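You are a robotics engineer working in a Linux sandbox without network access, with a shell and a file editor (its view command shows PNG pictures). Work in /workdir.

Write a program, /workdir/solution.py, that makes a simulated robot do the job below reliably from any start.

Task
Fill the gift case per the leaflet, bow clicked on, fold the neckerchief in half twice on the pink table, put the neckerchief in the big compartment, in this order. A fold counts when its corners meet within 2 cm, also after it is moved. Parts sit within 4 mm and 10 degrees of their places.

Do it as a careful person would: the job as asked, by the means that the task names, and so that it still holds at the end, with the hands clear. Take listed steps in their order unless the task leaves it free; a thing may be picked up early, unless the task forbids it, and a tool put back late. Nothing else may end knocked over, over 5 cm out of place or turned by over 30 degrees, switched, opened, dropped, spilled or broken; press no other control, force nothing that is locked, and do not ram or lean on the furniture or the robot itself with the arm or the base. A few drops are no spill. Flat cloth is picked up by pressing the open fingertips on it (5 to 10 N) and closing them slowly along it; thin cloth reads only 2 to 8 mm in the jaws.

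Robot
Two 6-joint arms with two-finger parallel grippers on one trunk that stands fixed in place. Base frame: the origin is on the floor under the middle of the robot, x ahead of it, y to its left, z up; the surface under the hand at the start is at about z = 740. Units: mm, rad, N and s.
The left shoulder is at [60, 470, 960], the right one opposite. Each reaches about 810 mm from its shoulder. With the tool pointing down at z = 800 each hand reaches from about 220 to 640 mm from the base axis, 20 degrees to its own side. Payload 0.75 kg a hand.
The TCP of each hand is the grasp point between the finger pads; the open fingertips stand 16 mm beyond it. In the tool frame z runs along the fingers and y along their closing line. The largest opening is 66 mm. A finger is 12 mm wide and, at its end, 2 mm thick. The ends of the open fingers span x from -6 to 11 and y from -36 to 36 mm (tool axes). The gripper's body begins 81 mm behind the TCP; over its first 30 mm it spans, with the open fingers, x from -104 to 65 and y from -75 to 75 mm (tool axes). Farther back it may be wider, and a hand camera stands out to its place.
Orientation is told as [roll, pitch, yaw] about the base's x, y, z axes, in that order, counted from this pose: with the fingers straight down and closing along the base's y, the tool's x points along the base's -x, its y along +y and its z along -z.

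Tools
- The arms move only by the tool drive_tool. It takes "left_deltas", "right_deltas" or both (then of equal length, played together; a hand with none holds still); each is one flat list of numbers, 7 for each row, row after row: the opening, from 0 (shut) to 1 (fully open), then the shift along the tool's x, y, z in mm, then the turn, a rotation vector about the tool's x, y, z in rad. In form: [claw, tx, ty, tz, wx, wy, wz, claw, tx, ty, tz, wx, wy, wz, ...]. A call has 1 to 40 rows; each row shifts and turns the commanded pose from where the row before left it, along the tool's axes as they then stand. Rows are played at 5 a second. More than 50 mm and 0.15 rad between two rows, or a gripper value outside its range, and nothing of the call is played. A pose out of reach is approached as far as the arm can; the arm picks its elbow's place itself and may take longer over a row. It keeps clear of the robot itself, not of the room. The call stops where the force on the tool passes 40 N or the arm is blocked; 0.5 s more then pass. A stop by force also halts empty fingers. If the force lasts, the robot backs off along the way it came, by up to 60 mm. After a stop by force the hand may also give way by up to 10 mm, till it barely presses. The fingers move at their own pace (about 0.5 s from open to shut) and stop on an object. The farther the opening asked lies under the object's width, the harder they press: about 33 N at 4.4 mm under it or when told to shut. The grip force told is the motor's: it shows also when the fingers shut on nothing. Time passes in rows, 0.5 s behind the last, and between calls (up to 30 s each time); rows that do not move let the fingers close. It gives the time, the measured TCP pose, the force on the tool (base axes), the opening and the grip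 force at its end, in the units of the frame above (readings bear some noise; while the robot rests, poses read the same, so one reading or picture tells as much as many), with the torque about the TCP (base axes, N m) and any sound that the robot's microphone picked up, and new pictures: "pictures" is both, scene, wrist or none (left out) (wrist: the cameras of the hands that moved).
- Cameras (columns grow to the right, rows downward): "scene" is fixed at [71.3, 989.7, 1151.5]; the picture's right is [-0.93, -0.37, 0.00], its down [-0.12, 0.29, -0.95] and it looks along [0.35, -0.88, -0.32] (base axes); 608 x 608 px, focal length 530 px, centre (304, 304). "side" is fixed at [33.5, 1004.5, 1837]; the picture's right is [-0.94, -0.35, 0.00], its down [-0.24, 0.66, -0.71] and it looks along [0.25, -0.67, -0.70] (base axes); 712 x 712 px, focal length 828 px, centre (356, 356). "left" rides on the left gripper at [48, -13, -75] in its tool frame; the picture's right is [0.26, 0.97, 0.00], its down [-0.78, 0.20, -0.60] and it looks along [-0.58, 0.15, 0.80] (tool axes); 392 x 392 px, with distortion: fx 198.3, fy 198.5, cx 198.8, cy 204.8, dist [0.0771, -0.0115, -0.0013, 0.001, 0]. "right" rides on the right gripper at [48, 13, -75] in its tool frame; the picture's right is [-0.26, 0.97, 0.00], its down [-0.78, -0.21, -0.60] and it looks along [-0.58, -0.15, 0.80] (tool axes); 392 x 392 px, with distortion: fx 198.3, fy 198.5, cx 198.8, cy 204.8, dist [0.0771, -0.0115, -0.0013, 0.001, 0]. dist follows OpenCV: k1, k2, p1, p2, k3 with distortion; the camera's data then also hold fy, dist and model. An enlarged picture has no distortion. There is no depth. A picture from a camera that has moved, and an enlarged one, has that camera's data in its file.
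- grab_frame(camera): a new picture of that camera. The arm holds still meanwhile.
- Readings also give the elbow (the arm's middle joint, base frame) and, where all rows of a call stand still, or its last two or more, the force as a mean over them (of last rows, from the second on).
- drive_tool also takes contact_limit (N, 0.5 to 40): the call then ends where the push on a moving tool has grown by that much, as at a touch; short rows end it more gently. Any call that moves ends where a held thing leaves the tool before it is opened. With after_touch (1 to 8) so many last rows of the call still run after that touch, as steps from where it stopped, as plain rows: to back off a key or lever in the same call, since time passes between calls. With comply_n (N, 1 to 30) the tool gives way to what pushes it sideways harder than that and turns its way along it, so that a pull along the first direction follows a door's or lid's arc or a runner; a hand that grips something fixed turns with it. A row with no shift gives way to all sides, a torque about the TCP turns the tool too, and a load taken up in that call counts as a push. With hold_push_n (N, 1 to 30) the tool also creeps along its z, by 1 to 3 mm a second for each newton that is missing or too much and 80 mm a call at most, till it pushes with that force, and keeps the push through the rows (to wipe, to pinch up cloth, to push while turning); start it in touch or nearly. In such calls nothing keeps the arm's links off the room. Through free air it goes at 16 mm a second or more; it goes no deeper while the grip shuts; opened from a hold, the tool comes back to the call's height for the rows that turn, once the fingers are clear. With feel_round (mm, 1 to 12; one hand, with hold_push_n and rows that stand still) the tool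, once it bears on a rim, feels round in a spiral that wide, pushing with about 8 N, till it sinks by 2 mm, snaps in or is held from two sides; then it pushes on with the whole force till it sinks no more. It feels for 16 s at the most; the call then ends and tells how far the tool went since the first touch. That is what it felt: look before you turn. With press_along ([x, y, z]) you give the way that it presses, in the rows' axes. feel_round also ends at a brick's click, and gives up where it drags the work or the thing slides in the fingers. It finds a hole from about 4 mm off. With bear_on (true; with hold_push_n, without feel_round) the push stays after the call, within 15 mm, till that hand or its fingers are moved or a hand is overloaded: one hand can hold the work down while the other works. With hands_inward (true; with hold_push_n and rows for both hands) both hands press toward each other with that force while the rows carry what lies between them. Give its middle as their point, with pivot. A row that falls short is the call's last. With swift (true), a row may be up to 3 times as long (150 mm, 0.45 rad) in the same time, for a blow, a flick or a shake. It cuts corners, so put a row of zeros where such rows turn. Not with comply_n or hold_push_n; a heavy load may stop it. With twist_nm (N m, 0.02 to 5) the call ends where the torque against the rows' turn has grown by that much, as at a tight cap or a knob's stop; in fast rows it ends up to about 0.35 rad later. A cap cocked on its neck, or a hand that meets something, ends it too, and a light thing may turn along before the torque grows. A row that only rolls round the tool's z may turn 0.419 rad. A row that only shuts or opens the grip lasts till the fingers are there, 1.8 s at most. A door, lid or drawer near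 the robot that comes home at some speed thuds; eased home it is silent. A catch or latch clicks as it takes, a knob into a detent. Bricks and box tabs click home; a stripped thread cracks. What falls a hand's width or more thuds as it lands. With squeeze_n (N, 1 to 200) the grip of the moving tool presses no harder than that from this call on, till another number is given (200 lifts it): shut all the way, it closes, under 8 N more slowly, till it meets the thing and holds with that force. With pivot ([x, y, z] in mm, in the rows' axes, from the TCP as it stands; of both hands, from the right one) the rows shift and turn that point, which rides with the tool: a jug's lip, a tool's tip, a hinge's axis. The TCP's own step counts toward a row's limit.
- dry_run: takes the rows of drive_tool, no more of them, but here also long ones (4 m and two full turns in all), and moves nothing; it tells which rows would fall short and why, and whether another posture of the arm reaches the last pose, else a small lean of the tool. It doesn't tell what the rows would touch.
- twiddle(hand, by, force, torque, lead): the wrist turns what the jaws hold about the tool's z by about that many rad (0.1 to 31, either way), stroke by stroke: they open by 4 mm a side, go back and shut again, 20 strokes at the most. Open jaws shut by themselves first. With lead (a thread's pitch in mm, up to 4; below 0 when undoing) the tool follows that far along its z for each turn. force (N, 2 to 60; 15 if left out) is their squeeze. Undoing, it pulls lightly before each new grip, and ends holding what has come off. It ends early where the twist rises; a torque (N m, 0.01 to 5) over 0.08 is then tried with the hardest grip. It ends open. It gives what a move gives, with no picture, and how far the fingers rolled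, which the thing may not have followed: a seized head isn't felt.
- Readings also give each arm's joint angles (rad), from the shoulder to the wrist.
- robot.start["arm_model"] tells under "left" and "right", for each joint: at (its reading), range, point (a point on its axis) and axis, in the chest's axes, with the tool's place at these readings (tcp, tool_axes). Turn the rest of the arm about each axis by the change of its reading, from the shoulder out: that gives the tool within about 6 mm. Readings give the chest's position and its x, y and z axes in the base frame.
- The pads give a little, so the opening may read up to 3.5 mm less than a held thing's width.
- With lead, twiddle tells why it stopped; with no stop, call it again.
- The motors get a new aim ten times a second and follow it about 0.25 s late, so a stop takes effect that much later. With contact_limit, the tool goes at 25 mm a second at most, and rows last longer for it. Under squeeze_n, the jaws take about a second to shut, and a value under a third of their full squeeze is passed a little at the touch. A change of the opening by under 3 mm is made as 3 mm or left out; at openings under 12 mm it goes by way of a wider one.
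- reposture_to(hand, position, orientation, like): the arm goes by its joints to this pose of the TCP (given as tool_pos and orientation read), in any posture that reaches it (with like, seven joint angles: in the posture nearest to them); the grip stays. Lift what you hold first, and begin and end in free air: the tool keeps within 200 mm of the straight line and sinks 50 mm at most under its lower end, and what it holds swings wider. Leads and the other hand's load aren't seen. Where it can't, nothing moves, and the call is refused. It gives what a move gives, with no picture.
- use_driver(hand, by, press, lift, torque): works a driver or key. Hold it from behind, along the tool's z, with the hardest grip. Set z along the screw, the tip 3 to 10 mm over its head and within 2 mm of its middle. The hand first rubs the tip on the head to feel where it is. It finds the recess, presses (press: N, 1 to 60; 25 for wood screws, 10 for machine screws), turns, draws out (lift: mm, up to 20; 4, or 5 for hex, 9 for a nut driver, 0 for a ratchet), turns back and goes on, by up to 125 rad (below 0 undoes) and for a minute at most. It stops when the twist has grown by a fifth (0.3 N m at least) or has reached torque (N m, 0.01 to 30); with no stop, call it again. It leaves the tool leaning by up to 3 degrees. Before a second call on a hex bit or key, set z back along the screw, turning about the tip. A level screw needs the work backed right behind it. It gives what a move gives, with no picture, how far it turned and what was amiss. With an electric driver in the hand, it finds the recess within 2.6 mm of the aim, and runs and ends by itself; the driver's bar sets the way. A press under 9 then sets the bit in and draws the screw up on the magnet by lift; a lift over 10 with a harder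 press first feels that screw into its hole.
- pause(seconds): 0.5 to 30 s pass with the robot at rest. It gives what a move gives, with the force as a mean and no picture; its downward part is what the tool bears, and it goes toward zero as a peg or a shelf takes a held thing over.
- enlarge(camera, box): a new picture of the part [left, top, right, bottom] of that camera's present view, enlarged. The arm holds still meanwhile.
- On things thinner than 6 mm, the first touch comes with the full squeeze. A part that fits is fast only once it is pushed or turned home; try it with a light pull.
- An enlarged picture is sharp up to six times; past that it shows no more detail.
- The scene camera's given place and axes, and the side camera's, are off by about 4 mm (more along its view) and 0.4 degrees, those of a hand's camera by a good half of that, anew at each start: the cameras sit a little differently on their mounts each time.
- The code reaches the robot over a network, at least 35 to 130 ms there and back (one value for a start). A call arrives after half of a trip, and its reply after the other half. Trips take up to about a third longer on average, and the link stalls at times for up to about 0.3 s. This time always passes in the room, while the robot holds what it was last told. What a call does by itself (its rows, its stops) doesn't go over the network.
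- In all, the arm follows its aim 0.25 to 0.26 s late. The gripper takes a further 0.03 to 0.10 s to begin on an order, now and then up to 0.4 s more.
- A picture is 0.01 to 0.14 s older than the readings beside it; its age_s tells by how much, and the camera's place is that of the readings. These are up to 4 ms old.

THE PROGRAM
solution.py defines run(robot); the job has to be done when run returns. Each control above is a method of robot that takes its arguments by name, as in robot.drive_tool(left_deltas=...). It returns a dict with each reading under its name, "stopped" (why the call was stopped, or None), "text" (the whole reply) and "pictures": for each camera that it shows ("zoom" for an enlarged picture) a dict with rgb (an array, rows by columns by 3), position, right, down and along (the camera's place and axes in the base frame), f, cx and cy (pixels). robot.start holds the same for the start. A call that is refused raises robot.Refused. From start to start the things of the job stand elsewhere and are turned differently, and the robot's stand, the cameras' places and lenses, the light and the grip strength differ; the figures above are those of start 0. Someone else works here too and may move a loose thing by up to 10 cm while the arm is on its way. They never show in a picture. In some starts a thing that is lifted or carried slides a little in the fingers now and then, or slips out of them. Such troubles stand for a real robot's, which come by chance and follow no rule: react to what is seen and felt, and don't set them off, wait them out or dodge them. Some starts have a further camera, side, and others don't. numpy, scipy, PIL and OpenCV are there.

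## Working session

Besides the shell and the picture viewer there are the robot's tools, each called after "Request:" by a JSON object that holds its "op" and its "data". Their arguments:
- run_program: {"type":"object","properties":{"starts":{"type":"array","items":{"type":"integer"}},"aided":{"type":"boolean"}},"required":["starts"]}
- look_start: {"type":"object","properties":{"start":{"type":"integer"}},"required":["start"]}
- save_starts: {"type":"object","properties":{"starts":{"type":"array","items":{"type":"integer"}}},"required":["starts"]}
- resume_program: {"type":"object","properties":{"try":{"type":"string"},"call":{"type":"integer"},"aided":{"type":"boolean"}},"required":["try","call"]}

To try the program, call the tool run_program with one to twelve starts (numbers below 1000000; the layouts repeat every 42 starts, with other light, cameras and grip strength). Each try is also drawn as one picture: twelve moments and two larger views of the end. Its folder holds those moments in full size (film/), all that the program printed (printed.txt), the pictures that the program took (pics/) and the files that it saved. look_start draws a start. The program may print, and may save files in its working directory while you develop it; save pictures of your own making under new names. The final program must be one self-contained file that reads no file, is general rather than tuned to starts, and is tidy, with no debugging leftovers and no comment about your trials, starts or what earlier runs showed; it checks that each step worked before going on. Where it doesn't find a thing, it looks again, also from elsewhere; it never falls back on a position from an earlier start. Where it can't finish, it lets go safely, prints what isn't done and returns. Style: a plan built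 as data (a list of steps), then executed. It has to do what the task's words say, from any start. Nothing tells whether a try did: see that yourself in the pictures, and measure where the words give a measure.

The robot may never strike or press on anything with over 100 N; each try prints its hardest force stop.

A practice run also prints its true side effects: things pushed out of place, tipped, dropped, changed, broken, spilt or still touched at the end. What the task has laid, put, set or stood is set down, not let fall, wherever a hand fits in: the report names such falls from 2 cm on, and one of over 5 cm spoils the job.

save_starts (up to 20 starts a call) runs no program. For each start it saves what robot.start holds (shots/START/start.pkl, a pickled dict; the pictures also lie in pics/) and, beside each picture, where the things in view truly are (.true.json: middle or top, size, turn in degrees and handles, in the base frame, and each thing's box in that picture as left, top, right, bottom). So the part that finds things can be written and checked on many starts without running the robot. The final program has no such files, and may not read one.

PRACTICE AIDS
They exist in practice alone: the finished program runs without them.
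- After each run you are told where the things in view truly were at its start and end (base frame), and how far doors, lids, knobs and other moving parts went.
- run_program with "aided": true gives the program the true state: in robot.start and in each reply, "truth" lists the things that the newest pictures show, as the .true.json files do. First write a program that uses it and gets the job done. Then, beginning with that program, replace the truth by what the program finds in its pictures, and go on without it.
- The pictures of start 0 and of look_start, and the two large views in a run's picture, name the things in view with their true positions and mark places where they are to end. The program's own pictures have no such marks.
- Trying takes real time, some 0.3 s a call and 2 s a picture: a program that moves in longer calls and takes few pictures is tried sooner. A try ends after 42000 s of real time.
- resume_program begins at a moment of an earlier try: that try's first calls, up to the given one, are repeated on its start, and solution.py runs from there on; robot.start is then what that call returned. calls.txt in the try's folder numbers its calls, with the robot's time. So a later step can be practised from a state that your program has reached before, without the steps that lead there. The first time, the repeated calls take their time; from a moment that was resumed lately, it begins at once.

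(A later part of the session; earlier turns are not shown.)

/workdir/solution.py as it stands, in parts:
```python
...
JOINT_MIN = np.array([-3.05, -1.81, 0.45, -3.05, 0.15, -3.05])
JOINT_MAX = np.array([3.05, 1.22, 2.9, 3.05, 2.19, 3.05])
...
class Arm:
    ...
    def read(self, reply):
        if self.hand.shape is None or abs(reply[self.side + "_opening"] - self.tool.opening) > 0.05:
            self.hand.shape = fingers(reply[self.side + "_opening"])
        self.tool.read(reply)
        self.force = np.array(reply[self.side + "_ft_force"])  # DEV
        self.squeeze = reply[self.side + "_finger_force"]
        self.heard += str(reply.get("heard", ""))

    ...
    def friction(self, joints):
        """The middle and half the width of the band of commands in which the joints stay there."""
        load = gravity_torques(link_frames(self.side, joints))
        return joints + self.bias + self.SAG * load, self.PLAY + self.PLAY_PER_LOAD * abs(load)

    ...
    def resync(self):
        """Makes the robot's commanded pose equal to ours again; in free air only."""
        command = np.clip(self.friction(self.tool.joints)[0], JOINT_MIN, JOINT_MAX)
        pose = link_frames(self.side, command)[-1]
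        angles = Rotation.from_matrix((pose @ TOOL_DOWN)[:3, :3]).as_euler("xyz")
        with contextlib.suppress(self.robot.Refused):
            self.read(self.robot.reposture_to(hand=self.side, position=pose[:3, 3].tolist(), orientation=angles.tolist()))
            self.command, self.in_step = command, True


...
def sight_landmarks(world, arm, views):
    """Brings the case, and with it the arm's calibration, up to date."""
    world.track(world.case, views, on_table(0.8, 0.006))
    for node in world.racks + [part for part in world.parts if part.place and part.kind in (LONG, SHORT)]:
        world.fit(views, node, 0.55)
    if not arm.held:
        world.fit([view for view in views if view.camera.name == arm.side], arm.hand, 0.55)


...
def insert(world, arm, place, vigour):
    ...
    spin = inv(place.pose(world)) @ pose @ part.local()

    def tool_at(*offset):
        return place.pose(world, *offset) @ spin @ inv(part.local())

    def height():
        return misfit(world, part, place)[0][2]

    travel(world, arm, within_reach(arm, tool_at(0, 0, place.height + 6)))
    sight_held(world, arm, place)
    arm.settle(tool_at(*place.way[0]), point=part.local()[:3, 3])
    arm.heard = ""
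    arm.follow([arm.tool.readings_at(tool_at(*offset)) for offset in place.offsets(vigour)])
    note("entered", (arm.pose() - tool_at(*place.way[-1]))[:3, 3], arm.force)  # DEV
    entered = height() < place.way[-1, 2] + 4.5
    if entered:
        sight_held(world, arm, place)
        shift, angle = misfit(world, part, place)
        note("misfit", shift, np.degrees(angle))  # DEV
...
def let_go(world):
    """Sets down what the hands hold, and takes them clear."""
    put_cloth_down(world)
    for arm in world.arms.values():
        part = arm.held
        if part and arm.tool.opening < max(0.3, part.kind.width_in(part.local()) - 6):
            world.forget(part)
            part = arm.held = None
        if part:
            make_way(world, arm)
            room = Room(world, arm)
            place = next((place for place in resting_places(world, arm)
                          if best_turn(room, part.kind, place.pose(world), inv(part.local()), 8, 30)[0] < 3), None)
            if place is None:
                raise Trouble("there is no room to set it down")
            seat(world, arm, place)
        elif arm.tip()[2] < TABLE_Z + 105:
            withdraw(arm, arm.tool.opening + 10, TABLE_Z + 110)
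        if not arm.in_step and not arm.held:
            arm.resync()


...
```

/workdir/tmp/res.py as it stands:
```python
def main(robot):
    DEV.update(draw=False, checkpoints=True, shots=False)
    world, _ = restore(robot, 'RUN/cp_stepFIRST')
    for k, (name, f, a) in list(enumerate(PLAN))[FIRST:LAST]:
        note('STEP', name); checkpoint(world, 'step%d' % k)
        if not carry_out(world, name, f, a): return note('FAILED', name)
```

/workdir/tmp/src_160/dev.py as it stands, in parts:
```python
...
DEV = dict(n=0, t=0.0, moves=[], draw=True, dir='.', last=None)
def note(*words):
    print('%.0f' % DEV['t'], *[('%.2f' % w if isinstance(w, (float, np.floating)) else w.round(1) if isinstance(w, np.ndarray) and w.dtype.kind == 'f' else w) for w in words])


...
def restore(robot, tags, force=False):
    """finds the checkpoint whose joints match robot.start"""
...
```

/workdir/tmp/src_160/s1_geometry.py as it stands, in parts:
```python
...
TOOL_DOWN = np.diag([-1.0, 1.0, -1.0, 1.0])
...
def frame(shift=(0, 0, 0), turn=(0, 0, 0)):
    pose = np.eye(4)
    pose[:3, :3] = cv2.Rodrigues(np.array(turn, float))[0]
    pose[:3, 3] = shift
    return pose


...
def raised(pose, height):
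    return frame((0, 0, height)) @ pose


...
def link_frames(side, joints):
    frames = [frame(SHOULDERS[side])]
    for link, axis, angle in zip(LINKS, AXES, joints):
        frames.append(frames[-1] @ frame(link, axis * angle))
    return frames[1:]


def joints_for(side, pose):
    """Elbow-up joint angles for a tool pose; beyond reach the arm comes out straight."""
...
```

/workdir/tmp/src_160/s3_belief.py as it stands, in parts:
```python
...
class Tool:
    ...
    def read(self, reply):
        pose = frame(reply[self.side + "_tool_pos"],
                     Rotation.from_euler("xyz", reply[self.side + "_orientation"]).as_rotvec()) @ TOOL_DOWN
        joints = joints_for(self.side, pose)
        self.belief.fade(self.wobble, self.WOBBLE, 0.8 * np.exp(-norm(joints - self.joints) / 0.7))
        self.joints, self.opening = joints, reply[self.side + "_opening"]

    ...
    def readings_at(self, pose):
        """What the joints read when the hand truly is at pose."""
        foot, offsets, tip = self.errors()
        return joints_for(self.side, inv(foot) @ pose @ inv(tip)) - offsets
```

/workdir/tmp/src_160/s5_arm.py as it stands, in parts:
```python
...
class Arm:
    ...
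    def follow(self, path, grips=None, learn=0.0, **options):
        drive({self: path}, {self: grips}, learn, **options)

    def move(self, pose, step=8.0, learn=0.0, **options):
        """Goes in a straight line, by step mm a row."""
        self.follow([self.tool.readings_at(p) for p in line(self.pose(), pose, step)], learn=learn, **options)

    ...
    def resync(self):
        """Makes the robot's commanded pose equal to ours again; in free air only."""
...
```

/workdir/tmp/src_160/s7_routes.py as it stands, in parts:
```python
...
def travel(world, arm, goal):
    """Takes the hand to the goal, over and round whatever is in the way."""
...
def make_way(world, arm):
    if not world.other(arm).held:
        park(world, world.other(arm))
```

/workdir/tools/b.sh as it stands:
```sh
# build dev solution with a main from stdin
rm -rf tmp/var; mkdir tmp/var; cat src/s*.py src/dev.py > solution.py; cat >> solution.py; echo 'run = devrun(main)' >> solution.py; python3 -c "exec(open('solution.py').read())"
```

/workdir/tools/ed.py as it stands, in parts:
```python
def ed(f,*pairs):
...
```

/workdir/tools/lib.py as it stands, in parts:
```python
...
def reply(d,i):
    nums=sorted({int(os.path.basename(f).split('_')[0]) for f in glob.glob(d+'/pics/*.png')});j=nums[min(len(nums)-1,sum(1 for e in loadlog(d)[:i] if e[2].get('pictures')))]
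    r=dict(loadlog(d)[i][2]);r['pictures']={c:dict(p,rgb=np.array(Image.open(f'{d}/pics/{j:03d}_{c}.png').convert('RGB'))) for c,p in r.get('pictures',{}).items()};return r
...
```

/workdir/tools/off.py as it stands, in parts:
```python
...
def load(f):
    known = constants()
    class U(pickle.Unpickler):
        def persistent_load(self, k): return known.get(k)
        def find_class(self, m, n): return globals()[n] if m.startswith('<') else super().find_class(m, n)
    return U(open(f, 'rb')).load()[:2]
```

```bash
cd /workdir && cat src/sz_plan.py; cat src/s7_routes.py
```

```text
# ---------------------------------------------------------------------------------------------
# The plan
# ---------------------------------------------------------------------------------------------

def in_case(x, y, height, yaw=0.0):
    return frame((x, y, FLOOR + height), (0, 0, yaw))


CELL_X = -108.25
ONE_END_FIRST = [(0, 2.5, 40, 0.06), (0, 2.5, 29, 0.06), (0, -0.8, 27, 0.06), (0, -0.8, 21, 0.015), (0, 0, 20, 0)]
ALONG_DIVIDER = [(-3, 0, 41), (-3, 0, 35), (1.4, 0, 33.5), (1.4, 0, 26), (0, 0, 21)]
INTO_CELL = [(0, 0, 42), (0, 0, 10)]
INTO_CLIP = [(0, 0, 16), (0, 0, 5)]
ONTO_PIN = [(0, 0, 11), (0, 0, 2)]
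PLAN = [
    ("look round", survey, ()),
    ("draw the case near", draw_case_near, ()),
    ("long divider", fit_part, (LONG, Place(in_case(-79, 0, 19, QUARTER), ONE_END_FIRST, (1.5, 0.8)))),
    *[("short divider", fit_part, (SHORT, Place(in_case(CELL_X, y, 19), ALONG_DIVIDER, (0, 1.3))))
      for y in (50, 0, -50)],
    ("incense box", fit_part, (INCENSE, Place(in_case(CELL_X, -75.5, 39), INTO_CELL))),
    ("soap box", fit_part, (SOAP, Place(in_case(CELL_X, 75.5, 39), INTO_CELL))),
    ("amber oil bottle", fit_part, (AMBER, Place(in_case(CELL_X, -25, 45), INTO_CELL))),
    ("rose water bottle", fit_part, (ROSE, Place(in_case(CELL_X, 25, 45), INTO_CELL))),
    ("greeting card", fit_part, (GREETING, Place(in_case(PIN_X, CLIP_Y, 53, QUARTER), INTO_CLIP, (1.5, 0)))),
    ("bow", fit_part, (RIBBON, Place(in_case(PIN_X, 0, 42), ONTO_PIN, (1.5, 1.5), clicks=True))),
    ("make room to fold", make_room_to_fold, ()),
    ("first fold", fold_cloth, (Fold(1, 34, {"left": 16, "right": 17}, (-11, -2), lead=8),)),
    ("swing the neckerchief round", swing_round, ()),
    ("second fold", fold_cloth, (Fold(2, 38, {"left": 21, "right": 17}, (-23.5, -10)),)),
    ("case back in its place", put_case_back, ()),
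    ("neckerchief into the big compartment", stow_cloth, ()),
    ("neckerchief clear of the walls", centre_cloth, ()),
]
TRIES = 8


def carry_out(world, name, action, arguments):
    """Repeats a step till its own checks pass; tells whether they did."""
    for _ in range(TRIES):
        try:
            let_go(world)
            action(world, *arguments)
            return True
        except (Trouble, world.robot.Refused) as trouble:
            print(f"{name}: {trouble}")
            note("TROUBLE", trouble)  # DEV
    return False


def clear_hands(world):
    for arm in world.arms.values():
        park(world, arm)


def run(robot):
    world = World(robot)
    undone = list(itertools.dropwhile(lambda step: carry_out(world, *step), PLAN))
    carry_out(world, "take the hands clear", clear_hands, ())
    print("Not done: " + ", ".join(name for name, _, _ in undone) if undone else "All done.")


# ---------------------------------------------------------------------------------------------
# Finding a way
# ---------------------------------------------------------------------------------------------

class Room:
    """What one arm has to keep clear of."""

    def __init__(self, world, arm, ignore=(), alone=False):
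        self.arm = arm
        solids = [(shape, np.eye(4)) for shape in (TABLE, STAND) if shape not in ignore]
        solids += [(node.shape, node.pose()) for node in world.things if node not in ignore and node is not arm.held]
        if not alone:
            solids += world.other(arm).shapes()
        self.solids = [(shape, inv(pose)) for shape, pose in solids]

    def gap(self, points, enough=30.0):
        gap = enough
        for shape, inverse in self.solids:
            local = apply(inverse, points)
            local = local[((local > shape.low - gap) & (local < shape.high + gap)).all(1)]
            if len(local):
                gap = min(gap, shape.distances(local).min())
        return gap

    def arm_gap(self, pose):
        return self.gap(arm_points(self.arm, pose))


def arm_points(arm, pose):
    """Points on the forearm and on the hand's body."""
    frames = link_frames(arm.side, joints_for(arm.side, pose))
    return np.vstack([apply(frames[link], points) for link, points in ARM_POINTS.items()])


def finger_points(opening):
    return FINGER_POINTS + np.sign(FINGER_POINTS) * (0, opening / 2 - 10, 0)


def distance(arm, pose):
    return norm((pose[:3, 3] - SHOULDERS[arm.side])[:2])


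def nearer_arm(world, pose):
    return min(world.arms.values(), key=lambda arm: distance(arm, pose))


def within_reach(arm, pose):
    """The pose, shifted level towards or away from the shoulder as little as it takes."""
    outwards = unit((pose[:3, 3] - LINKS[5, 2] * pose[:3, 2] - SHOULDERS[arm.side]) * (1, 1, 0))
    for shift in sorted(range(-400, 200, 5), key=abs):
        if arm.reaches(frame(outwards * shift) @ pose):
            return frame(outwards * shift) @ pose
    raise Trouble("out of reach")


def route(arm, goal, load, height, tuck):
    """Poses that lift the load to the height, swing it over, tucked in by so many mm, and lower it."""
    def lifted(pose):
        return raised(pose, max(0, TABLE_Z + height - apply(pose, load)[:, 2].min()))

    start = arm.pose()
    ends = [within_reach(arm, lifted(pose)) for pose in (start, goal)]
    first, last = (joints_for(arm.side, pose) for pose in ends)
    count = int(max(norm(ends[1][:3, 3] - ends[0][:3, 3]) / 35, abs(last - first).max() / 0.13, tuck / 12)) + 1
    swing = []
    for share in np.arange(1, count) / count:
        pose = link_frames(arm.side, first + (last - first) * share)[-1]
        inwards = unit((SHOULDERS[arm.side] - pose[:3, 3]) * (1, 1, 0))
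        swing.append(within_reach(arm, lifted(frame(inwards * tuck * np.sin(np.pi * share)) @ pose)))
    return line(start, ends[0], 22) + swing + ends[1:] + line(ends[1], goal, 18)


def travel(world, arm, goal):
    """Takes the hand to the goal, over and round whatever is in the way."""
    room, load = Room(world, arm), finger_points(max(arm.grip, arm.tool.opening))
    if arm.held:
        load = np.r_[load, apply(arm.held.local(), surface_points(arm.held.shape, 12))]

    def clearance(pose):
        return min(room.gap(apply(pose, load)), room.arm_gap(pose))

    wanted, routes = min(14, clearance(arm.pose()) - 1, clearance(goal) - 1), []
    lowest = 0 if norm((goal - arm.pose())[:2, 3]) < 20 else 62
    for tuck, height in itertools.product((0, 70, 140), (lowest, 90, 118, 170)):
        poses = route(arm, goal, load, height, tuck)
        routes.append((min(map(clearance, poses)), poses))
        if routes[-1][0] >= wanted:
            break
    gap, poses = max(routes, key=lambda entry: entry[0])
    if gap < min(wanted, 3) - 2:
        raise Trouble("no free way for the arm")
    arm.follow([arm.tool.readings_at(pose) for pose in poses])


def park(world, arm):
    rest = hand_at(SHOULDERS[arm.side] * (1, 1.25, 1) + (250, 0, 0), 0)
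    if norm(arm.pose()[:3, 3] - rest[:3, 3]) > 60:
        travel(world, arm, rest)


def make_way(world, arm):
    if not world.other(arm).held:
        park(world, world.other(arm))
```

```bash
cd /workdir && sed -n 190,235p src/dev.py; sed -n 170,190p src/sb_cloth.py; grep -n "settle\|STEP\|RETRY" runs/165*/out.txt | head -24 | cut -c1-140
```

```text
    note('CHECKPOINT', tag, len(world.robot.log) - 1)


def constants():
    c = {k: v for k, v in globals().items() if isinstance(v, (Shape, Kind))}
    c.update({'plan%d_%d' % (i, j): a for i, step in enumerate(PLAN) for j, a in enumerate(step[2])})
    return c


def restore(robot, tags, force=False):
    """finds the checkpoint whose joints match robot.start"""
    import sys, types, glob
    m = sys.modules[__name__] = types.ModuleType(__name__); m.__dict__.update(globals()); known = constants()

    class U(pickle.Unpickler):
        def persistent_load(self, k):
            return robot if k == 'robot' else known.get(k)
    for f in sorted(glob.glob('/workdir/runs/%s.pkl' % tags)):
        world, extra, dev = U(open(f, 'rb')).load()
        if force:
            for a in world.arms.values():
                a.read(robot.start); a.command, a.in_step = a.tool.joints, False
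        if all(norm(a.tool.joints - joints_for(s, frame(robot.start[s + '_tool_pos'], Rotation.from_euler('xyz', robot.start[s + '_orientation']).as_rotvec()) @ TOOL_DOWN)) < 0.012 for s, a in world.arms.items()):
            DEV.update(dev, world=world); note('RESTORED', f.split('/')[-2:])
            return world, extra
    raise Trouble('no checkpoint')


def draw_silhouette(views, grid, mask, free):
    ims = [np.uint8(np.clip(sample(v.rgb, v.project(grid))[..., ::-1], 0, 255)) * v.shows(v.project(grid))[..., None] for v in views]
    ims = [cv2.resize(i, None, fx=2, fy=2) for i in ims]
    for i in ims:
        cv2.drawContours(i, cv2.findContours(cv2.resize(np.uint8(mask), None, fx=2, fy=2), cv2.RETR_LIST, cv2.CHAIN_APPROX_NONE)[0], -1, (0, 255, 0), 1)
    DEV['k'] = DEV.get('k', 0) + 1
    cv2.imwrite('s%02d.jpg' % DEV['k'], np.hstack([i[110:-110, 110:-110][::-1] for i in ims]))
    checkpoint(DEV["world"], "press%d" % pinches[0].layers, pinches)  # DEV
    in_turn = pinches[0].layers == 2
    if in_turn:
        pinches[0].pin()
    for group in [pinches[1:], pinches[:1]] if in_turn else [pinches]:
        gather(group)
        carry({pinch.arm: pinch.spot() @ frame((0, -3 * pinch.arm.sign, 28)) @ pinch.hand for pinch in group}, 5)
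        held(DEV["world"], "UP" + group[0].arm.side[0], pinches[0].edge, [pinches[0].arm])  # DEV
        if not all(holding(pinch.arm) for pinch in group):
            release([pinch.arm for pinch in pinches], group[0].opening)
            raise Trouble("the fingers get no hold of the neckerchief")
    for pinch in pinches:
        if not pinch.arm.in_step:
            pinch.arm.resync()
    note("TEST", [pinch.arm.side[0] for pinch in pinches], [(pinch.arm.tool.opening, pinch.arm.squeeze) for pinch in pinches])  # DEV


def release(arms, opening):
    """Lets the pleats go without spreading them, and draws the fingers off along their length."""
    for arm in arms:
        arm.grip = opening
2:364 STEP greeting card
10:372 settle 0 [-0.2  0.7 -0.1] [-7.7  3.  -4.1]
11:374 settle 0 [1.2 0.3 1. ] [-0.9  2.2  1.8]
17:386 settle 4 [-2.7  1.5 -4. ] [6.1 8.2 0.3]
19:391 RETRY greeting card
24:400 settle 4 [ -4.8   4.3 -11. ] [16.  29.6 -1.7]
31:405 RETRY greeting card
36:415 settle 4 [ -5.3   4.9 -11.1] [22.9 26.8  0.6]
43:420 RETRY greeting card
48:429 settle 4 [ -6.6   4.9 -12.1] [19.  31.1  8.4]
55:435 RETRY greeting card
60:444 settle 4 [-3.5  3.4 -8.5] [12.  18.5 -0.1]
67:450 RETRY greeting card
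74:460 settle 2 [-0.7  1.1 -0.5] [ 6.3  4.  -0.1]
94:476 settle 0 [ 0.8 -0.2 -1.3] [0.7 0.3 1.7]
95:477 settle 0 [-0.3 -0.8  0.4] [-0.   2.7  1.6]
101:486 settle 1 [-1.   0.2  0.7] [-2.2 -1.1  1.7]
103:491 RETRY greeting card
108:500 settle 4 [-4.   2.5 -9.7] [12.1 14.6 -1.6]
115:505 RETRY greeting card
120:515 settle 4 [ -6.2   2.9 -11. ] [18.7 23.4 -2.5]
127:520 RETRY greeting card
132:531 settle 4 [ -8.2   5.3 -16.5] [23.7 29.2 -2.9]
139:536 RETRY greeting card
```

```bash
cd /workdir && cat > tmp/drift.py <<'EOF'
def main(robot):
    DEV.update(draw=False, checkpoints=False, shots=False)
    world, _ = restore(robot, '160_start180/cp_step10')
    def hard(arm, tag):
        before, p0 = arm.tool.joints.copy(), arm.pose()
        pose = link_frames(arm.side, arm.command)[-1]
        angles = Rotation.from_matrix((pose @ TOOL_DOWN)[:3, :3]).as_euler("xyz")
        r = robot.reposture_to(hand=arm.side, position=pose[:3, 3].tolist(), orientation=angles.tolist())
        arm.read(r)
        note('HARD', tag, arm.side, (arm.tool.joints - before) * 1e3, (arm.pose() - p0)[:3, 3], 'bias', arm.bias * 1e3, 'elbow', arm.tool.joints[2], r['time_s'])
    for arm in world.arms.values():
        hard(arm, 'start')
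        arm.bias = np.zeros(6); arm.resync()
    arm = world.arms['left']
    make_way(world, arm)
    # the stretched pose of the card, higher up
    log = pickle.load(open('/workdir/runs/160_start180/log.pkl', 'rb'))
    r = min((r for n, k, r in log[301:] if n == 'drive_tool' and r['time_s'] < 480), key=lambda r: r['left_joint angles'][3])
    pose = frame(r['left_tool_pos'], Rotation.from_euler('xyz', r['left_orientation']).as_rotvec()) @ TOOL_DOWN
    j = joints_for('left', pose); note('J', j)
    for elbow_extra in (0.0, 0.3, 0.8):
        jj = j.copy(); jj[1] -= 0.15 + elbow_extra * 0.55; jj[2] += elbow_extra * np.sign(j[2]) * (1 if abs(j[2]) < 1.2 else -1)
        goal = link_frames('left', jj)[-1]
        note('GOAL', goal[:3, 3], jj)
        travel(world, arm, goal)
        hard(arm, 'travel')
        for k in range(6):
            arm.move(goal); note('still', (arm.pose() - goal)[:3, 3])
        hard(arm, 'still')
        for k in range(3):
            arm.follow([arm.tool.readings_at(frame((1.5 * np.cos(a), 0, 0)) @ goal) for a in list(range(24)) + [np.pi / 2] * 2])
            note('stir', (arm.pose() - goal)[:3, 3])
        hard(arm, 'stir')
        for k in range(3):
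            arm.move(raised(goal, 20)); arm.move(goal)
            note('updown', (arm.pose() - goal)[:3, 3])
        hard(arm, 'updown')
EOF
sh tools/b.sh < tmp/drift.py
```

```text
(no output)
```

Request:
{"op": "resume_program", "data": {"try": "160_start180", "call": 301, "aided": true}}

```text
start 180: the program ran to its end; ended at 484 s after 64 calls; force stops 0; side effects: none; picture: runs/166_start180/film.png
truly, at the start (base frame, mm): long divider middle [415.0, 202.0, 765.0], turned 0.0 degrees; short divider middle [285.0, 333.0, 765.0], turned -90.0 degrees; short divider middle [285.0, 297.0, 765.0], turned -90.0 degrees; short divider middle [285.0, 261.0, 765.0], turned -90.0 degrees; greeting card middle [285.0, 369.0, 767.0], turned 0.0 degrees; soap box middle [592.0, 340.0, 779.0], turned 129.0 degrees; rose water bottle middle [537.0, 272.0, 785.0], turned -84.0 degrees; amber oil bottle middle [710.0, 227.0, 785.0], turned 23.0 degrees; incense box middle [259.0, 215.0, 779.0], turned 64.0 degrees; red bow middle [439.0, 466.0, 752.0], turned 81.0 degrees; neckerchief middle [463.0, -318.0, 740.0], its own corners [[312.0, -131.0, 740.0], [276.0, -469.0, 740.0], [614.0, -505.0, 740.0], [650.0, -167.0, 740.0]], 100% lying open; pink table top [580.0, -70.0, 740.0], turned -90.0 degrees; big compartment top [447.0, 45.0, 746.0], turned -90.0 degrees; gift case middle [415.0, 45.0, 765.0], turned -90.0 degrees
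truly, at the end (base frame, mm): long divider middle [317.0, 65.0, 765.0], turned -90.0 degrees; short divider middle [287.0, 15.0, 765.0], turned -89.0 degrees; short divider middle [288.0, 64.0, 765.0], turned -89.0 degrees; short divider middle [287.0, 115.0, 765.0], turned 90.0 degrees; greeting card middle [285.0, 369.0, 767.0], turned 0.0 degrees; soap box middle [288.0, 140.0, 785.0], turned 89.0 degrees; rose water bottle middle [287.0, 89.0, 791.0], turned -147.0 degrees; amber oil bottle middle [288.0, 38.0, 791.0], turned -66.0 degrees; incense box middle [289.0, -12.0, 785.0], turned -1.0 degrees; red bow middle [439.0, 466.0, 752.0], turned 81.0 degrees; neckerchief middle [463.0, -318.0, 740.0], its own corners [[312.0, -131.0, 740.0], [276.0, -469.0, 740.0], [614.0, -505.0, 740.0], [650.0, -167.0, 740.0]], 100% lying open; pink table top [580.0, -70.0, 740.0], turned -90.0 degrees; big compartment top [427.0, 65.0, 746.0], turned -90.0 degrees; gift case middle [396.0, 64.0, 765.0], turned -90.0 degrees; gift case leaflet middle [818.0, -54.0, 873.0], turned -86.0 degrees
```

```bash
cd /workdir; cut -c1-170 runs/166_start180/out.txt
```

```text
364 RESTORED ['160_start180', 'cp_step10.pkl']
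364 HARD start left [  0.2   0.6 -12.    0.1   8.2   0.1] [ 1.3 -1.9  3. ] bias [ -0.2   7.  -15.2   1.4   6.7   3.2] elbow 1.57 364.90
364 HARD start right [-0.8 -0.6  3.3  1.3 -8.7  0.7] [ 0.7 -0.3 -0.8] bias [0. 0. 0. 0. 0. 0.] elbow 2.10 366.40
364 J [-0.6  1.1  0.6 -0.5  1.2 -2. ]
364 GOAL [541.   15.5 919.3] [-0.6  1.   0.6 -0.5  1.2 -2. ]
376 HARD travel left [ 0.1  2.  -4.9  0.2  3.  -0.6] [ 0.1 -0.1  0.3] bias [0. 0. 0. 0. 0. 0.] elbow 0.59 376.30
377 still [ 0.3 -0.2  3.2]
378 still [-0.3 -0.7 -0.6]
379 still [-0.8 -0.5 -1. ]
380 still [-0.8 -1.2  1.5]
381 still [-0.2 -1.1  3.3]
382 still [-1.1  0.3 -3.4]
382 HARD still left [ 0.4  2.8 -4.8 -0.6  3.7 -0.5] [-0.  -0.  -0.2] bias [0. 0. 0. 0. 0. 0.] elbow 0.61 382.80
389 stir [-2.4 -1.2  0. ]
395 stir [-1.5 -0.7 -0.9]
401 stir [-1.9 -1.6 -1.3]
401 HARD stir left [-0.   4.3 -9.4  0.9  4.3 -2.8] [ 0.4 -0.3  0.3] bias [0. 0. 0. 0. 0. 0.] elbow 0.58 401.40
404 updown [-0.4  0.7 -2.8]
406 updown [-1.2  1.  -6.3]
409 updown [-0.1  0.5 -1.4]
409 HARD updown left [ 0.3  1.   1.  -1.5  0.6  0.9] [-0.3  0.1 -0.9] bias [0. 0. 0. 0. 0. 0.] elbow 0.60 410.20
409 GOAL [500.4  44.  914.6] [-0.6  0.8  0.9 -0.5  1.2 -2. ]
412 HARD travel left [ 0.2 -6.9 13.3  0.1 -3.8  1.4] [-1.3  1.2 -0.3] bias [0. 0. 0. 0. 0. 0.] elbow 0.92 412.70
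414 still [-2.  -0.3 -1.4]
415 still [-1.9 -0.4 -1.4]
416 still [-1.9 -0.3 -1. ]
417 still [-1.8 -0.3 -1. ]
418 still [-1.9 -0.3 -1. ]
419 still [-1.7 -0.3 -1.1]
419 HARD still left [-0.1 -1.   1.4  1.3 -3.1 -0.4] [0.4 0.  0.1] bias [0. 0. 0. 0. 0. 0.] elbow 0.91 419.40
425 stir [-1.8 -0.6 -0.7]
431 stir [ 0.4 -0.5 -1.7]
437 stir [-1.  -0.1 -0.7]
437 HARD stir left [0. 0. 0. 0. 0. 0.] [-0.  0.  0.] bias [0. 0. 0. 0. 0. 0.] elbow 0.92 438.00
441 updown [-0.6  0.2 -0.9]
443 updown [-2.6 -1.5 -0. ]
446 updown [-2.1 -0.3 -1. ]
446 HARD updown left [-0.   4.2 -2.6  0.8  1.3  0.3] [ 0.1 -0.  -1.7] bias [0. 0. 0. 0. 0. 0.] elbow 0.91 446.90
446 GOAL [409.1 108.1 905.1] [-0.6  0.5  1.4 -0.5  1.2 -2. ]
449 HARD travel left [-0.5 -0.5  0.8  2.7  0.7 -2.1] [-0.3  0.4 -0.2] bias [0. 0. 0. 0. 0. 0.] elbow 1.42 449.80
451 still [-0.4  0.  -0.8]
452 still [-0.4  0.  -0.1]
453 still [ 0.1 -1.   2.8]
454 still [ 0.  -0.8  2.9]
455 still [-0.7 -0.7  3. ]
456 still [ 0.1 -1.   2.8]
456 HARD still left [-0.5  5.8 -2.1  1.2  1.8 -0.2] [-0.2 -0.  -2.4] bias [0. 0. 0. 0. 0. 0.] elbow 1.42 456.30
462 stir [-1.3  0.4 -0.7]
468 stir [-0.8 -0.7 -0.9]
474 stir [-1.7  0.3 -0. ]
474 HARD stir left [ 0.   0.4  0.4 -0.1 -0.7  0.4] [ 0.   0.  -0.3] bias [0. 0. 0. 0. 0. 0.] elbow 1.42 474.90
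478 updown [-1.2 -0.8  0.2]
480 updown [-2.1  0.2 -1.3]
483 updown [-0.7 -0.5 -1.5]
483 HARD updown left [-0.4  0.8  0.7  1.1  0.2 -0.5] [-0.3  0.2 -0.7] bias [0. 0. 0. 0. 0. 0.] elbow 1.42 483.80
real 78.02733397483826 cpu 0.91961779
```

```bash
cd /workdir && cat src/sb_cloth.py
```

```text
# ---------------------------------------------------------------------------------------------
# Sliding, pinching and carrying the cloth
# ---------------------------------------------------------------------------------------------

LEANS = np.arange(0, 0.9, 0.01)


def on_top(pose, height=0.0, opening=20.0):
    """The tool pose with its lowest fingertip at that height."""
    return raised(pose, height - apply(pose, finger_points(opening))[:, 2].min())


def press_on(arm, pose, force, thickness, level=TABLE_Z):
    """Sets the fingertips on cloth of that thickness; the touch tells how high the hand truly is."""
    arm.settle(raised(pose, 6), 1.5)
    arm.move(raised(pose, thickness - 1.2), step=3)
    arm.push(-force * UP)
    arm.tool.feel_height(arm.tip(), (on_top(arm.pose(), level + thickness, arm.grip) - arm.pose())[2, 3])
    note("touch", arm.side, (arm.pose() - pose)[:3, 3], turn_of(inv(pose) @ arm.pose()) * 1e3, arm.force)  # DEV


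def room_round(world, pose, enough):
    """How far the cloth at that pose would be from the other things."""
    edges = apply(raised(pose, 2), surface_points(world.cloth.shape, 10))
    return min([enough] + [shape.distances(apply(inv(place), edges)).min() for shape, place in world.scene(world.cloth)[2:]])


def sliding_way(world, goal):
    """The cloth's poses on its way to the goal; it first backs off from what it would be pushed against."""
    start = world.cloth.pose()
    turns = [frame((-back, 0, 0)) @ start for back in (0, 20, 40, 60)]
    turn = best_of(turns, lambda turn: min(room_round(world, pose, 4) for pose in between(goal, turn, 8)), 4)
    return [start] + line(start, turn, 6) + line(turn, goal, 6, 0.04)


def slide(world, arm, goal, spot=(0, 0, 0)):
    """Moves the cloth over what it lies on, with the open fingertips pressed on a spot of it."""
    way, room = sliding_way(world, goal), Room(world, arm, [world.cloth], alone=True)

    def cost(hand):
        poses = [pose @ hand for pose in way[::6] + [goal]]
        effort = sum(strain(arm, pose, 30) for pose in poses)
        return effort if effort < np.inf and min(map(room.arm_gap, poses)) > 10 else np.inf

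    hand = min((on_top(hand_at(spot, yaw, lean)) for yaw in spins(8) for lean in (0, 0.3, -0.3, 0.6, -0.6)), key=cost)
    if cost(hand) == np.inf:
        raise Trouble("the neckerchief is out of reach")
    make_way(world, arm)
    arm.grip = FULL_OPENING
    travel(world, arm, within_reach(arm, raised(way[0] @ hand, 50)))
    press_on(arm, way[0] @ hand, 2, 0.7, goal[2, 3])
    arm.push(-2 * UP, [pose @ hand for pose in way[1:]])
    arm.move(within_reach(arm, raised(arm.pose(), 60)), step=12)
    world.cloth.put(None, goal, on_table(6, 0.08))


def smooth(world, arm, spot, tilt=0.013):
    """One fingertip holds the cloth down at the spot; the other, a little higher, strokes it out along the spot's x."""
    hand, openings = frame(turn=(0, -tilt, 0)) @ hand_at((0, 0, 0), -QUARTER), np.linspace(7, 64, 15)
    path = [spot @ frame((opening / 2, 0, tilt * opening / 2)) @ hand for opening in openings]
    make_way(world, arm)
    arm.grip = openings[0]
    travel(world, arm, raised(path[0], 40))
    press_on(arm, path[0], 3, 2, spot[2, 3])
    arm.push(-3 * UP, path, openings)
    arm.move(raised(arm.pose(), 60))


def lay_ready(world, arm, goal, point, will_do=lambda: True):
    """Slides the cloth till a point of it, given in half lengths and widths, lies at the goal."""
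    cloth = world.cloth
    for _ in range(5):
        look_at_cloth(world, arm)
        offset = frame(cloth.shape.high * (*point, 0))
        miss = inv(goal) @ cloth.pose() @ offset
        note("STAGE", miss[:2, 3], np.degrees(turn_of(miss)[2]))  # DEV
        if norm(miss[:2, 3]) < 10 and abs(turn_of(miss)[2]) < 0.08 and will_do():
            return
        slide(world, arm, goal @ inv(offset) @ yawed(-0.12 * turn_of(miss)[2]))  # it turns less than the hand
    raise Trouble("the neckerchief does not come to lie right")


def lean_into_reach(arm, pose):
    """The pose, leaned about its fingertips towards or away from the shoulder as little as it takes."""
    tip = apply(pose, FINGERTIP)
    axis = unit(np.cross(tip - SHOULDERS[arm.side], UP))
    leans = sorted(np.r_[LEANS, -LEANS[1:25]], key=abs)
    return best_of((frame(tip, axis * lean) @ frame(-tip) @ pose for lean in leans), arm.leeway, 0.07)


def carry(goals, step=10.0, learn=0.0):
    """Takes the hands to their goals together, the fingertips in straight lines."""
    for _ in range(3):
        count, paths = max(len(line(arm.pose(), goal, step)) for arm, goal in goals.items()), {}
        for arm, goal in goals.items():
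            tips = between(arm.pose() @ frame(FINGERTIP), goal @ frame(FINGERTIP), count)
            paths[arm] = [arm.tool.readings_at(lean_into_reach(arm, tip @ frame(-FINGERTIP))) for tip in tips]
        try:
            return drive(paths, {}, learn)
        except Slipped:
            note("CARRY STOP", [arm.tool.opening for arm in goals])  # DEV
            continue
    raise Trouble("the cloth keeps slipping")


def carry_cloth(goals, step=10.0, learn=0.0):
    """Jaws that hold the cloth may creep shut as their pads give; those that lose it snap shut."""
    before = {arm: arm.tool.opening for arm in goals}
    carry(goals, step, learn)
    if any(arm.tool.opening < min(opening - 1, 0.2) for arm, opening in before.items()):
        raise Trouble("the neckerchief has slipped out")


class Pinch:
    """A hold on an edge of the cloth, at a frame whose x points inwards.  The hand is given in that frame."""
    OUTSIDE = 7

    def __init__(self, arm, edge, hand, opening, layers, creep=0.5):
        self.arm, self.edge, self.hand, self.opening, self.layers, self.creep = arm, edge, hand, opening, layers, creep
        self.force = 12 + 10 * norm(hand[:2, 2]) * (layers == 1)  # leaning fingers ride over one layer more easily

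    def spot(self, opening=0.0):
        """Where the middle between the fingers is while they close."""
        return self.edge @ frame((self.opening / 2 - self.OUTSIDE + self.creep * (self.opening - opening) / 2, 0, 0))

    def stroke(self, opening):
        """The hand tilts as it closes, so that the outer finger stays on the table and sweeps up all layers."""
        width = max(opening, 8)
        tilt = min((1 + 0.5 * self.layers - 0.7 * width / self.opening) / width, 0.17)
        return on_top(self.spot(width) @ frame(turn=(0, -tilt, 0)) @ self.hand, TABLE_Z + 0.2, width)

    def above(self, height):
        return raised(self.spot(self.opening) @ self.hand, height)

    def pin(self):
        """Shifts the push to the inner finger, so that the cloth stays put under it."""
        pose = self.spot(self.opening) @ frame(turn=(0, 0.005, 0)) @ self.hand
        self.arm.push(-self.force * UP, [on_top(pose, TABLE_Z + 1, self.opening)])


def holding(arm):
    return not arm.grip and arm.tool.opening > (0.15 if arm.squeeze > 1 else 1.3)


def gather(pinches):
    """Closes the fingers slowly along the table.  The robot may stop when the cloth slides past them: they go on."""
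    for _ in range(4):
        opening = max(pinch.arm.tool.opening for pinch in pinches)
        openings, paths = np.r_[np.linspace(opening, 0, int(opening / 3) + 2)[1:], 0], {}
        for pinch in pinches:
            paths[pinch.arm] = [pinch.arm.bent(pinch.arm.tool.readings_at(pinch.stroke(gap)), -pinch.force * UP)
                                for gap in openings]
        with contextlib.suppress(Slipped):
            drive(paths, dict.fromkeys(paths, openings * (openings > 9)), squeeze_n=200)
            note("SHUT", [(arm.tool.opening, arm.squeeze) for arm in paths])  # DEV
            return play(dict.fromkeys(paths, [[0] * 7] * 4), squeeze_n=15)
    raise Trouble("the cloth keeps slipping")


def pick_up(pinches):
    """Pinches the cloth and lifts it a little.

    Of two layers the crease is taken first: that raises the loose edges, so that the other hand gets both.
    """
    carry({pinch.arm: pinch.above(25) for pinch in pinches}, 15)
    for pinch in pinches:
        press_on(pinch.arm, pinch.stroke(pinch.opening), 12, 0.2)
    checkpoint(DEV["world"], "press%d" % pinches[0].layers, pinches)  # DEV
    in_turn = pinches[0].layers == 2
    if in_turn:
        pinches[0].pin()
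    for group in [pinches[1:], pinches[:1]] if in_turn else [pinches]:
        gather(group)
        carry({pinch.arm: pinch.spot() @ frame((0, -3 * pinch.arm.sign, 28)) @ pinch.hand for pinch in group}, 5)
        held(DEV["world"], "UP" + group[0].arm.side[0], pinches[0].edge, [pinches[0].arm])  # DEV
        if not all(holding(pinch.arm) for pinch in group):
            release([pinch.arm for pinch in pinches], group[0].opening)
            raise Trouble("the fingers get no hold of the neckerchief")
    for pinch in pinches:
        if not pinch.arm.in_step:
            pinch.arm.resync()
    note("TEST", [pinch.arm.side[0] for pinch in pinches], [(pinch.arm.tool.opening, pinch.arm.squeeze) for pinch in pinches])  # DEV


def release(arms, opening):
    """Lets the pleats go without spreading them, and draws the fingers off along their length."""
    for arm in arms:
        arm.grip = opening
    play({arm: [[opening / FULL_OPENING] + [0] * 6] * 2 for arm in arms})
    for length, step in ((25, 3), (85, 15)):
        carry({arm: arm.pose() @ frame((0, 0, -length)) for arm in arms}, step)


def put_cloth_down(world):
    """Lowers the hands that are shut on the cloth as far as there is room, and lets it go."""
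    rooms = {arm: Room(world, arm, [world.cloth], alone=True) for arm in world.arms.values()
             if not arm.grip and not arm.held}

    def can_sink(arm, drop):
        pose = lean_into_reach(arm, raised(arm.pose(), -drop))
        return min(rooms[arm].gap(apply(pose, FINGER_POINTS)), rooms[arm].arm_gap(pose)) > 5

    if any(holding(arm) and arm.tool.opening < 8 for arm in rooms):
        drop = next(drop for drop in itertools.count(0, 5) if not all(can_sink(arm, drop + 5) for arm in rooms))
        carry({arm: raised(arm.pose(), -drop) for arm in rooms})
        release(rooms, 16)
```

```bash
cd /workdir && cat src/sc_folding.py; grep -n "joint angles" src/s[0-9a-z]_*.py
```

```text
# ---------------------------------------------------------------------------------------------
# Folding the cloth and putting it away
# ---------------------------------------------------------------------------------------------

class Fold:
    """Both hands take the near edge, so far in from its ends, and lay it on the far edge.

    They land off that by (x, y), since the pleats between the fingers unroll when they are let go;
    the leaning left hand gathers less, and goes farther by its lead.
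    A hem of two layers stays curled: its open end is tipped forward as it lands, and then smoothed out.
    """

    def __init__(self, layers, opening, insets, landing, lead=0):
        self.layers, self.opening, self.insets = layers, opening, insets
        self.landing, self.lead, self.curls = landing, lead, layers > 1


def edge_hand(arm, lean):
    """In the cloth's frame: the hand that closes along x, with its camera on the left, leaning to its own side."""
    return on_top(hand_at((0, 0, 0), -QUARTER, arm.sign * lean))


def first_in_reach(pinches, others=()):
    """The first of the pinches that is in reach and keeps clear of the hands at the others."""
    hands = [arm_points(other.arm, other.above(0)) for other in others]
    for pinch in pinches:
        if pinch.arm.leeway(pinch.above(30)) > 0.1 and pinch.arm.leeway(pinch.stroke(0)) > -0.07 and all(
                ARM_SHAPES[5].distances(apply(inv(pinch.above(height)), points)).min() > 24
                for points in hands for height in (0, 25)):
            return pinch
    raise Trouble("the neckerchief is out of reach")


def edge_pinches(fold, corners):
    """The least leaning pinches at the two corners, the right one first."""
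    pinches = {}
    for arm in sorted(corners, key=lambda arm: arm.sign):
        edge = corners[arm] @ frame((0, -arm.sign * fold.insets[arm.side], 0))
        options = (Pinch(arm, edge, edge_hand(arm, lean), fold.opening, fold.layers) for lean in LEANS)
        pinches[arm] = first_in_reach(options, pinches.values())
    return pinches


def near_corners(world, pose):
    return {arm: pose @ frame(world.cloth.shape.high * (-1, arm.sign, 0)) for arm in world.arms.values()}


def take_near_edge(world, fold):
    """Each hand measures its corner of the near edge from close by and pinches it."""
    corners = near_corners(world, world.cloth.pose())
    for arm, pinch in edge_pinches(fold, corners).items():
        arm.grip = fold.opening
        travel(world, arm, lean_into_reach(arm, frame((0, 30 * min(arm.sign, 0), 0)) @ pinch.above(50)))
        corners[arm] = find_corner(world, arm, corners[arm], (-1, arm.sign))
        near(world, "CORNER " + arm.side, corners[arm])  # DEV
    pinches = edge_pinches(fold, corners)
    pick_up(list(pinches.values()))
    held(world, "HELD", world.cloth.pose(), pinches)  # DEV
    return pinches


class Hem:
    """The edge that both hands hold.  Its way is told from the place where it is to land."""

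    def __init__(self, world, fold, pinches):
        right, left = (pinch.spot() for pinch in pinches.values())
        self.world, self.fold = world, fold
        self.place, self.half = between(left, right, 2)[0], norm((left - right)[:3, 3]) / 2
        self.hands = {arm: pinch.hand for arm, pinch in pinches.items()}
        self.reach, self.tipped = self.half + fold.insets["right"], False

    def pose(self, arm, x, y, z):
        """The hand at its end of the hem, turned a little if it has to keep clear of the case."""
        room = Room(self.world, arm, [self.world.cloth], alone=True)
        spot = self.place @ frame((x + self.fold.lead * (arm.side == "left"), y + arm.sign * (self.half + 1), z))
        hand = on_top(frame(turn=(0, 0.7 * (self.tipped and arm.side == "right"), 0)) @ self.hands[arm])
        poses = [spot @ yawed(turn) @ hand for turn in (0, 0.08, -0.08, 0.16, -0.16, 0.3, -0.3)]
        return best_of(poses, lambda pose: room.arm_gap(lean_into_reach(arm, pose)), 15)

    def go(self, x, y, z, step=10.0, learn=0.0):
        (carry_cloth if z > 30 else carry)({arm: self.pose(arm, x, y, z) for arm in self.hands}, step, learn)

    def far_corners(self, behind):
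        """Where the hands' cameras see the far corners.  One that is covered is taken to lie under the landing place."""
        for arm in self.hands:
            corner = self.place @ frame((0, arm.sign * self.reach, 0))
            with contextlib.suppress(Trouble):
                corner = find_corner(self.world, arm, corner, (1, arm.sign), behind)
            yield corner

    def aim(self, behind):
        """Follows the far corners, which creep along while the cloth is lifted."""
        right, left = self.far_corners(behind)
        turn = np.clip(heading((inv(right) @ left)[:, 3]) - QUARTER, -0.2, 0.2)
        self.place = right @ yawed(turn) @ frame((0, self.reach, 0))
        near(self.world, "SEEN left", left), near(self.world, "SEEN right", right)  # DEV

    def land(self):
        """From high up, lays the lower half out and the upper on it; tells whether the far edge has stayed put."""
        x, y = self.fold.landing
        for behind, height in ((60, 174), (90, 168)):
            self.aim(behind)
            self.go(-177, 0, height)
        self.go(x - 101, 0, 135)
        self.go(x - 51, y, 100, 8, 0.7)
        self.aim(25)
        self.tipped = self.fold.curls
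        self.go(x - 16, y, 54, 8, 0.7)
        self.go(x - 2, y, 24, 6, 0.7)
        checkpoint(self.world, "over%d" % self.fold.layers, self)  # DEV
        self.go(x, y, 2.5 + 1.2 * self.fold.layers)
        hem_result(self.world, "LAND", self)  # DEV
        self.tipped = False
        ahead = [(inv(self.place) @ corner)[0, 3] for corner in self.far_corners(45)]
        note("COVER%d" % self.fold.layers, ints(ahead), true(self.world) is not None and ints(apply(inv(self.place), DEV["corners"])[:, 0]))  # DEV
        return max(ahead) < 14


def lay_over(world, hem):
    """Lifts the hem high, so that the far edge creeps into reach, and lays it on that edge."""
    aside = np.clip(apply(inv(hem.place), world.case.pose()[:3, 3] + (20, -166, 0))[1] - hem.half, -40, 40)
    for height in (50, 120, 210):
        hem.go(0, aside * (height > 50), height)
    hem.place = hem.place @ frame((130, aside, 0))
    for tries_left in (2, 1, 0):
        if hem.land() or not tries_left:
            break
        note("RETRY landing")  # DEV
        for x, height in ((-40, 54), (-130, 150), (-130, 210)):
            hem.go(x, 0, height)
    release(hem.hands, 7)
    hem_result(world, "REL", hem)  # DEV
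    world.cloth.layers *= 2
    world.cloth.put(None, hem.place @ frame((-80, 0, 0), (0, 0, 0 if hem.fold.curls else QUARTER)), np.zeros(6))
    if hem.fold.curls:
        smooth(world, world.arms["right"], hem.place @ frame((*hem.fold.landing, 0)) @ frame((-23, -hem.half - 3, 0)))
        hem_result(world, "END", hem)  # DEV


def beside_case(world, x, y, gap):
    """A place on the table, moved sideways as far as the gap to the case's middle and the table's edge demand."""
    return x, np.clip(y, *(world.case.pose()[1, 3] - gap - (185, 0))), TABLE_Z


def room_behind(world, fold, pose):
    """How much nearer to the robot's stand the hands could come when they pinch the cloth at that pose."""
    hands = []
    for arm, pinch in edge_pinches(fold, near_corners(world, pose)).items():
        hand = pinch.stroke(pinch.opening)
        hands += [hand, link_frames(arm.side, arm.tool.readings_at(hand))[-1]]
    return min(STAND.distances(apply(hand, ARM_POINTS[5])).min() for hand in hands) - 12


def folding_place(world, fold):
    """Where the near left corner is to lie: turned to the left arm and well out, as far as the leaflet allows."""
    def room(corner):
        pose = corner @ frame(world.cloth.shape.high * (1, -1, 0))
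        behind = room_behind(world, fold, pose)
        return behind > 5, min(room_round(world, frame((-20, 0, 0)) @ pose, 32) - 20, behind)

    return max((frame(beside_case(world, 286 - 2.5 * k, -145, 211), (0, 0, max(0.22 - 0.02 * k, 0.03))) for k in range(16)),
               key=room)


def fold_cloth(world, fold):
    cloth, arm = world.cloth, world.arms["right"]
    if cloth.layers == fold.layers:
        note("PLACE", folding_place(world, fold)[:2, 3])  # DEV
        lay_ready(world, arm, folding_place(world, fold), (-1, 1), lambda: room_behind(world, fold, cloth.pose()) > 0)
        lay_over(world, Hem(world, fold, take_near_edge(world, fold)))
    look_at_cloth(world, arm)
    checkpoint(world, "fold%d" % fold.layers)  # DEV


def swing_round(world):
    """Draws the far end of the strip round, so that it can be turned without meeting the case."""
    slide(world, world.arms["right"], frame(beside_case(world, world.cloth.pose()[0, 3] + 35, -270, 336)), (120, -15, 0))


def compartment(world):
    """The frame at the middle of the big compartment's floor whose x points to the folding place."""
    return world.case.pose() @ frame((28, 0, FLOOR), (0, 0, -QUARTER))


def stow_cloth(world):
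    """Takes the packet by its last crease and draws it over the wall, so low that it stays flat."""
    cloth, middle, right = world.cloth, compartment(world), world.arms["right"]
    arm = right if distance(right, middle) < 692 else world.arms["left"]
    lay_ready(world, right, middle @ frame((157, 0, -FLOOR)), (-1, 0))
    result(world, "FLAT", cloth.pose())  # DEV
    checkpoint(world, "ready")  # DEV
    crease = cloth.pose() @ frame((-cloth.shape.high[0], 0, 0))
    pinch = first_in_reach(Pinch(arm, crease, on_top(hand_at((0, 0, 0), QUARTER, lean)), 34, 3, 0.7) for lean in LEANS)
    make_way(world, arm)
    arm.grip = pinch.opening
    travel(world, arm, lean_into_reach(arm, pinch.above(60)))
    pick_up([pinch])
    carry_cloth({arm: middle @ frame((135, 0, 56)) @ pinch.hand}, 8)
    for x, z in ((75, 52), (20, 39), (max(-42, distance(arm, middle) - 716), 10)):
        carry({arm: middle @ on_top(hand_at((x, 0, 0), QUARTER), z)}, 8)
        note("GAP", filled(world, arm))  # DEV
    release([arm], 16)
    cloth.put(None, middle, np.zeros(6))
    result(world, "INCASE", middle)  # DEV


def centre_cloth(world):
    """Sees to it that the packet lies on the compartment's floor, clear of the walls."""
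    middle = compartment(world)
    arm = nearer_arm(world, middle)
    points = apply(inv(middle), silhouette(world, list(views_of_cloth(world, arm)), middle[2, 3])[0]) * (1, 1, 0)
    inside = points[abs(points).max(1) < 90]
    if len(inside) < 1500:
        raise Trouble("it does not lie in the compartment")
    miss = (points.min(0) + points.max(0)) / 2
    note("INSIDE", points.min(0), points.max(0), len(inside))  # DEV
    if norm(miss) > 24 or len(inside) < 3200:
        world.cloth.put(None, middle @ frame(miss), np.zeros(6))
        slide(world, arm, middle, inside.mean(0) - miss)
        result(world, "SLID", middle)  # DEV
        raise Trouble("it lay against a wall")
src/s1_geometry.py:103:    """Elbow-up joint angles for a tool pose; beyond reach the arm comes out straight."""
```

```bash
cd /workdir && cat > tmp/e.py <<'EOF'
exec(open('tools/ed.py').read())
ed('s5', '''        """Makes the robot's commanded pose equal to ours again; in free air only."""
        command = np.clip(self.friction(self.tool.joints)[0], JOINT_MIN, JOINT_MAX)''',
'''        """Makes the robot's commanded pose, which drifts from ours, equal to it again; in free air only."""
        command = np.clip(self.friction(self.tool.joints)[0] - self.bias, JOINT_MIN, JOINT_MAX)''',
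'''            self.read(self.robot.reposture_to(hand=self.side, position=pose[:3, 3].tolist(), orientation=angles.tolist()))
            self.command, self.in_step = command, True''',
'''            self.read(self.robot.reposture_to(hand=self.side, position=pose[:3, 3].tolist(),
                                              orientation=angles.tolist(), like=self.posture))
            self.command, self.bias, self.in_step = command, np.zeros(6), True''',
'''        self.squeeze = reply[self.side + "_finger_force"]
''', '''        self.squeeze, self.posture = reply[self.side + "_finger_force"], list(reply[self.side + "_joint angles"])
''')
ed('s9', '''        if not arm.in_step and not arm.held:
            arm.resync()''', '''        if not arm.held:
            arm.resync()''',
'''place.height + 6)))
    sight_held''', '''place.height + 6)))
    arm.resync()
    sight_held''')
ed('dev', '''            DEV.update(dev, world=world);''', '''            for s, a in world.arms.items(): a.posture = list(robot.start[s + '_joint angles'])
            DEV.update(dev, world=world);''')
EOF
cat tools/ed.py; python3 tmp/e.py; sed 's/RUN/160_start180/; s/FIRST/10/g; s/LAST/12/' tmp/res.py | sed 's/^def main(robot):/def main(robot):\n    globals()["TRIES"] = 2/' | sh tools/b.sh; tail -9 solution.py
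```

```text
def ed(f,*pairs):
    import glob
    f=glob.glob(f'src/{f}*')[0];s=open(f).read()
    for a,b in zip(pairs[::2],pairs[1::2]):
        if isinstance(a,tuple):
            assert s.count(a[0])==1,(s.count(a[0]),a[0]);i=s.index(a[0]);j=s.index(a[1],i+1) if a[1] else len(s);s=s[:i]+b+s[j:]
        else:
            assert s.count(a)==1,(s.count(a),a);s=s.replace(a,b)
    open(f,'w').write(s)
    cv2.imwrite('s%02d.jpg' % DEV['k'], np.hstack([i[110:-110, 110:-110][::-1] for i in ims]))
def main(robot):
    globals()["TRIES"] = 2
    DEV.update(draw=False, checkpoints=True, shots=False)
    world, _ = restore(robot, '160_start180/cp_step10')
    for k, (name, f, a) in list(enumerate(PLAN))[10:12]:
        note('STEP', name); checkpoint(world, 'step%d' % k)
        if not carry_out(world, name, f, a): return note('FAILED', name)
run = devrun(main)
```

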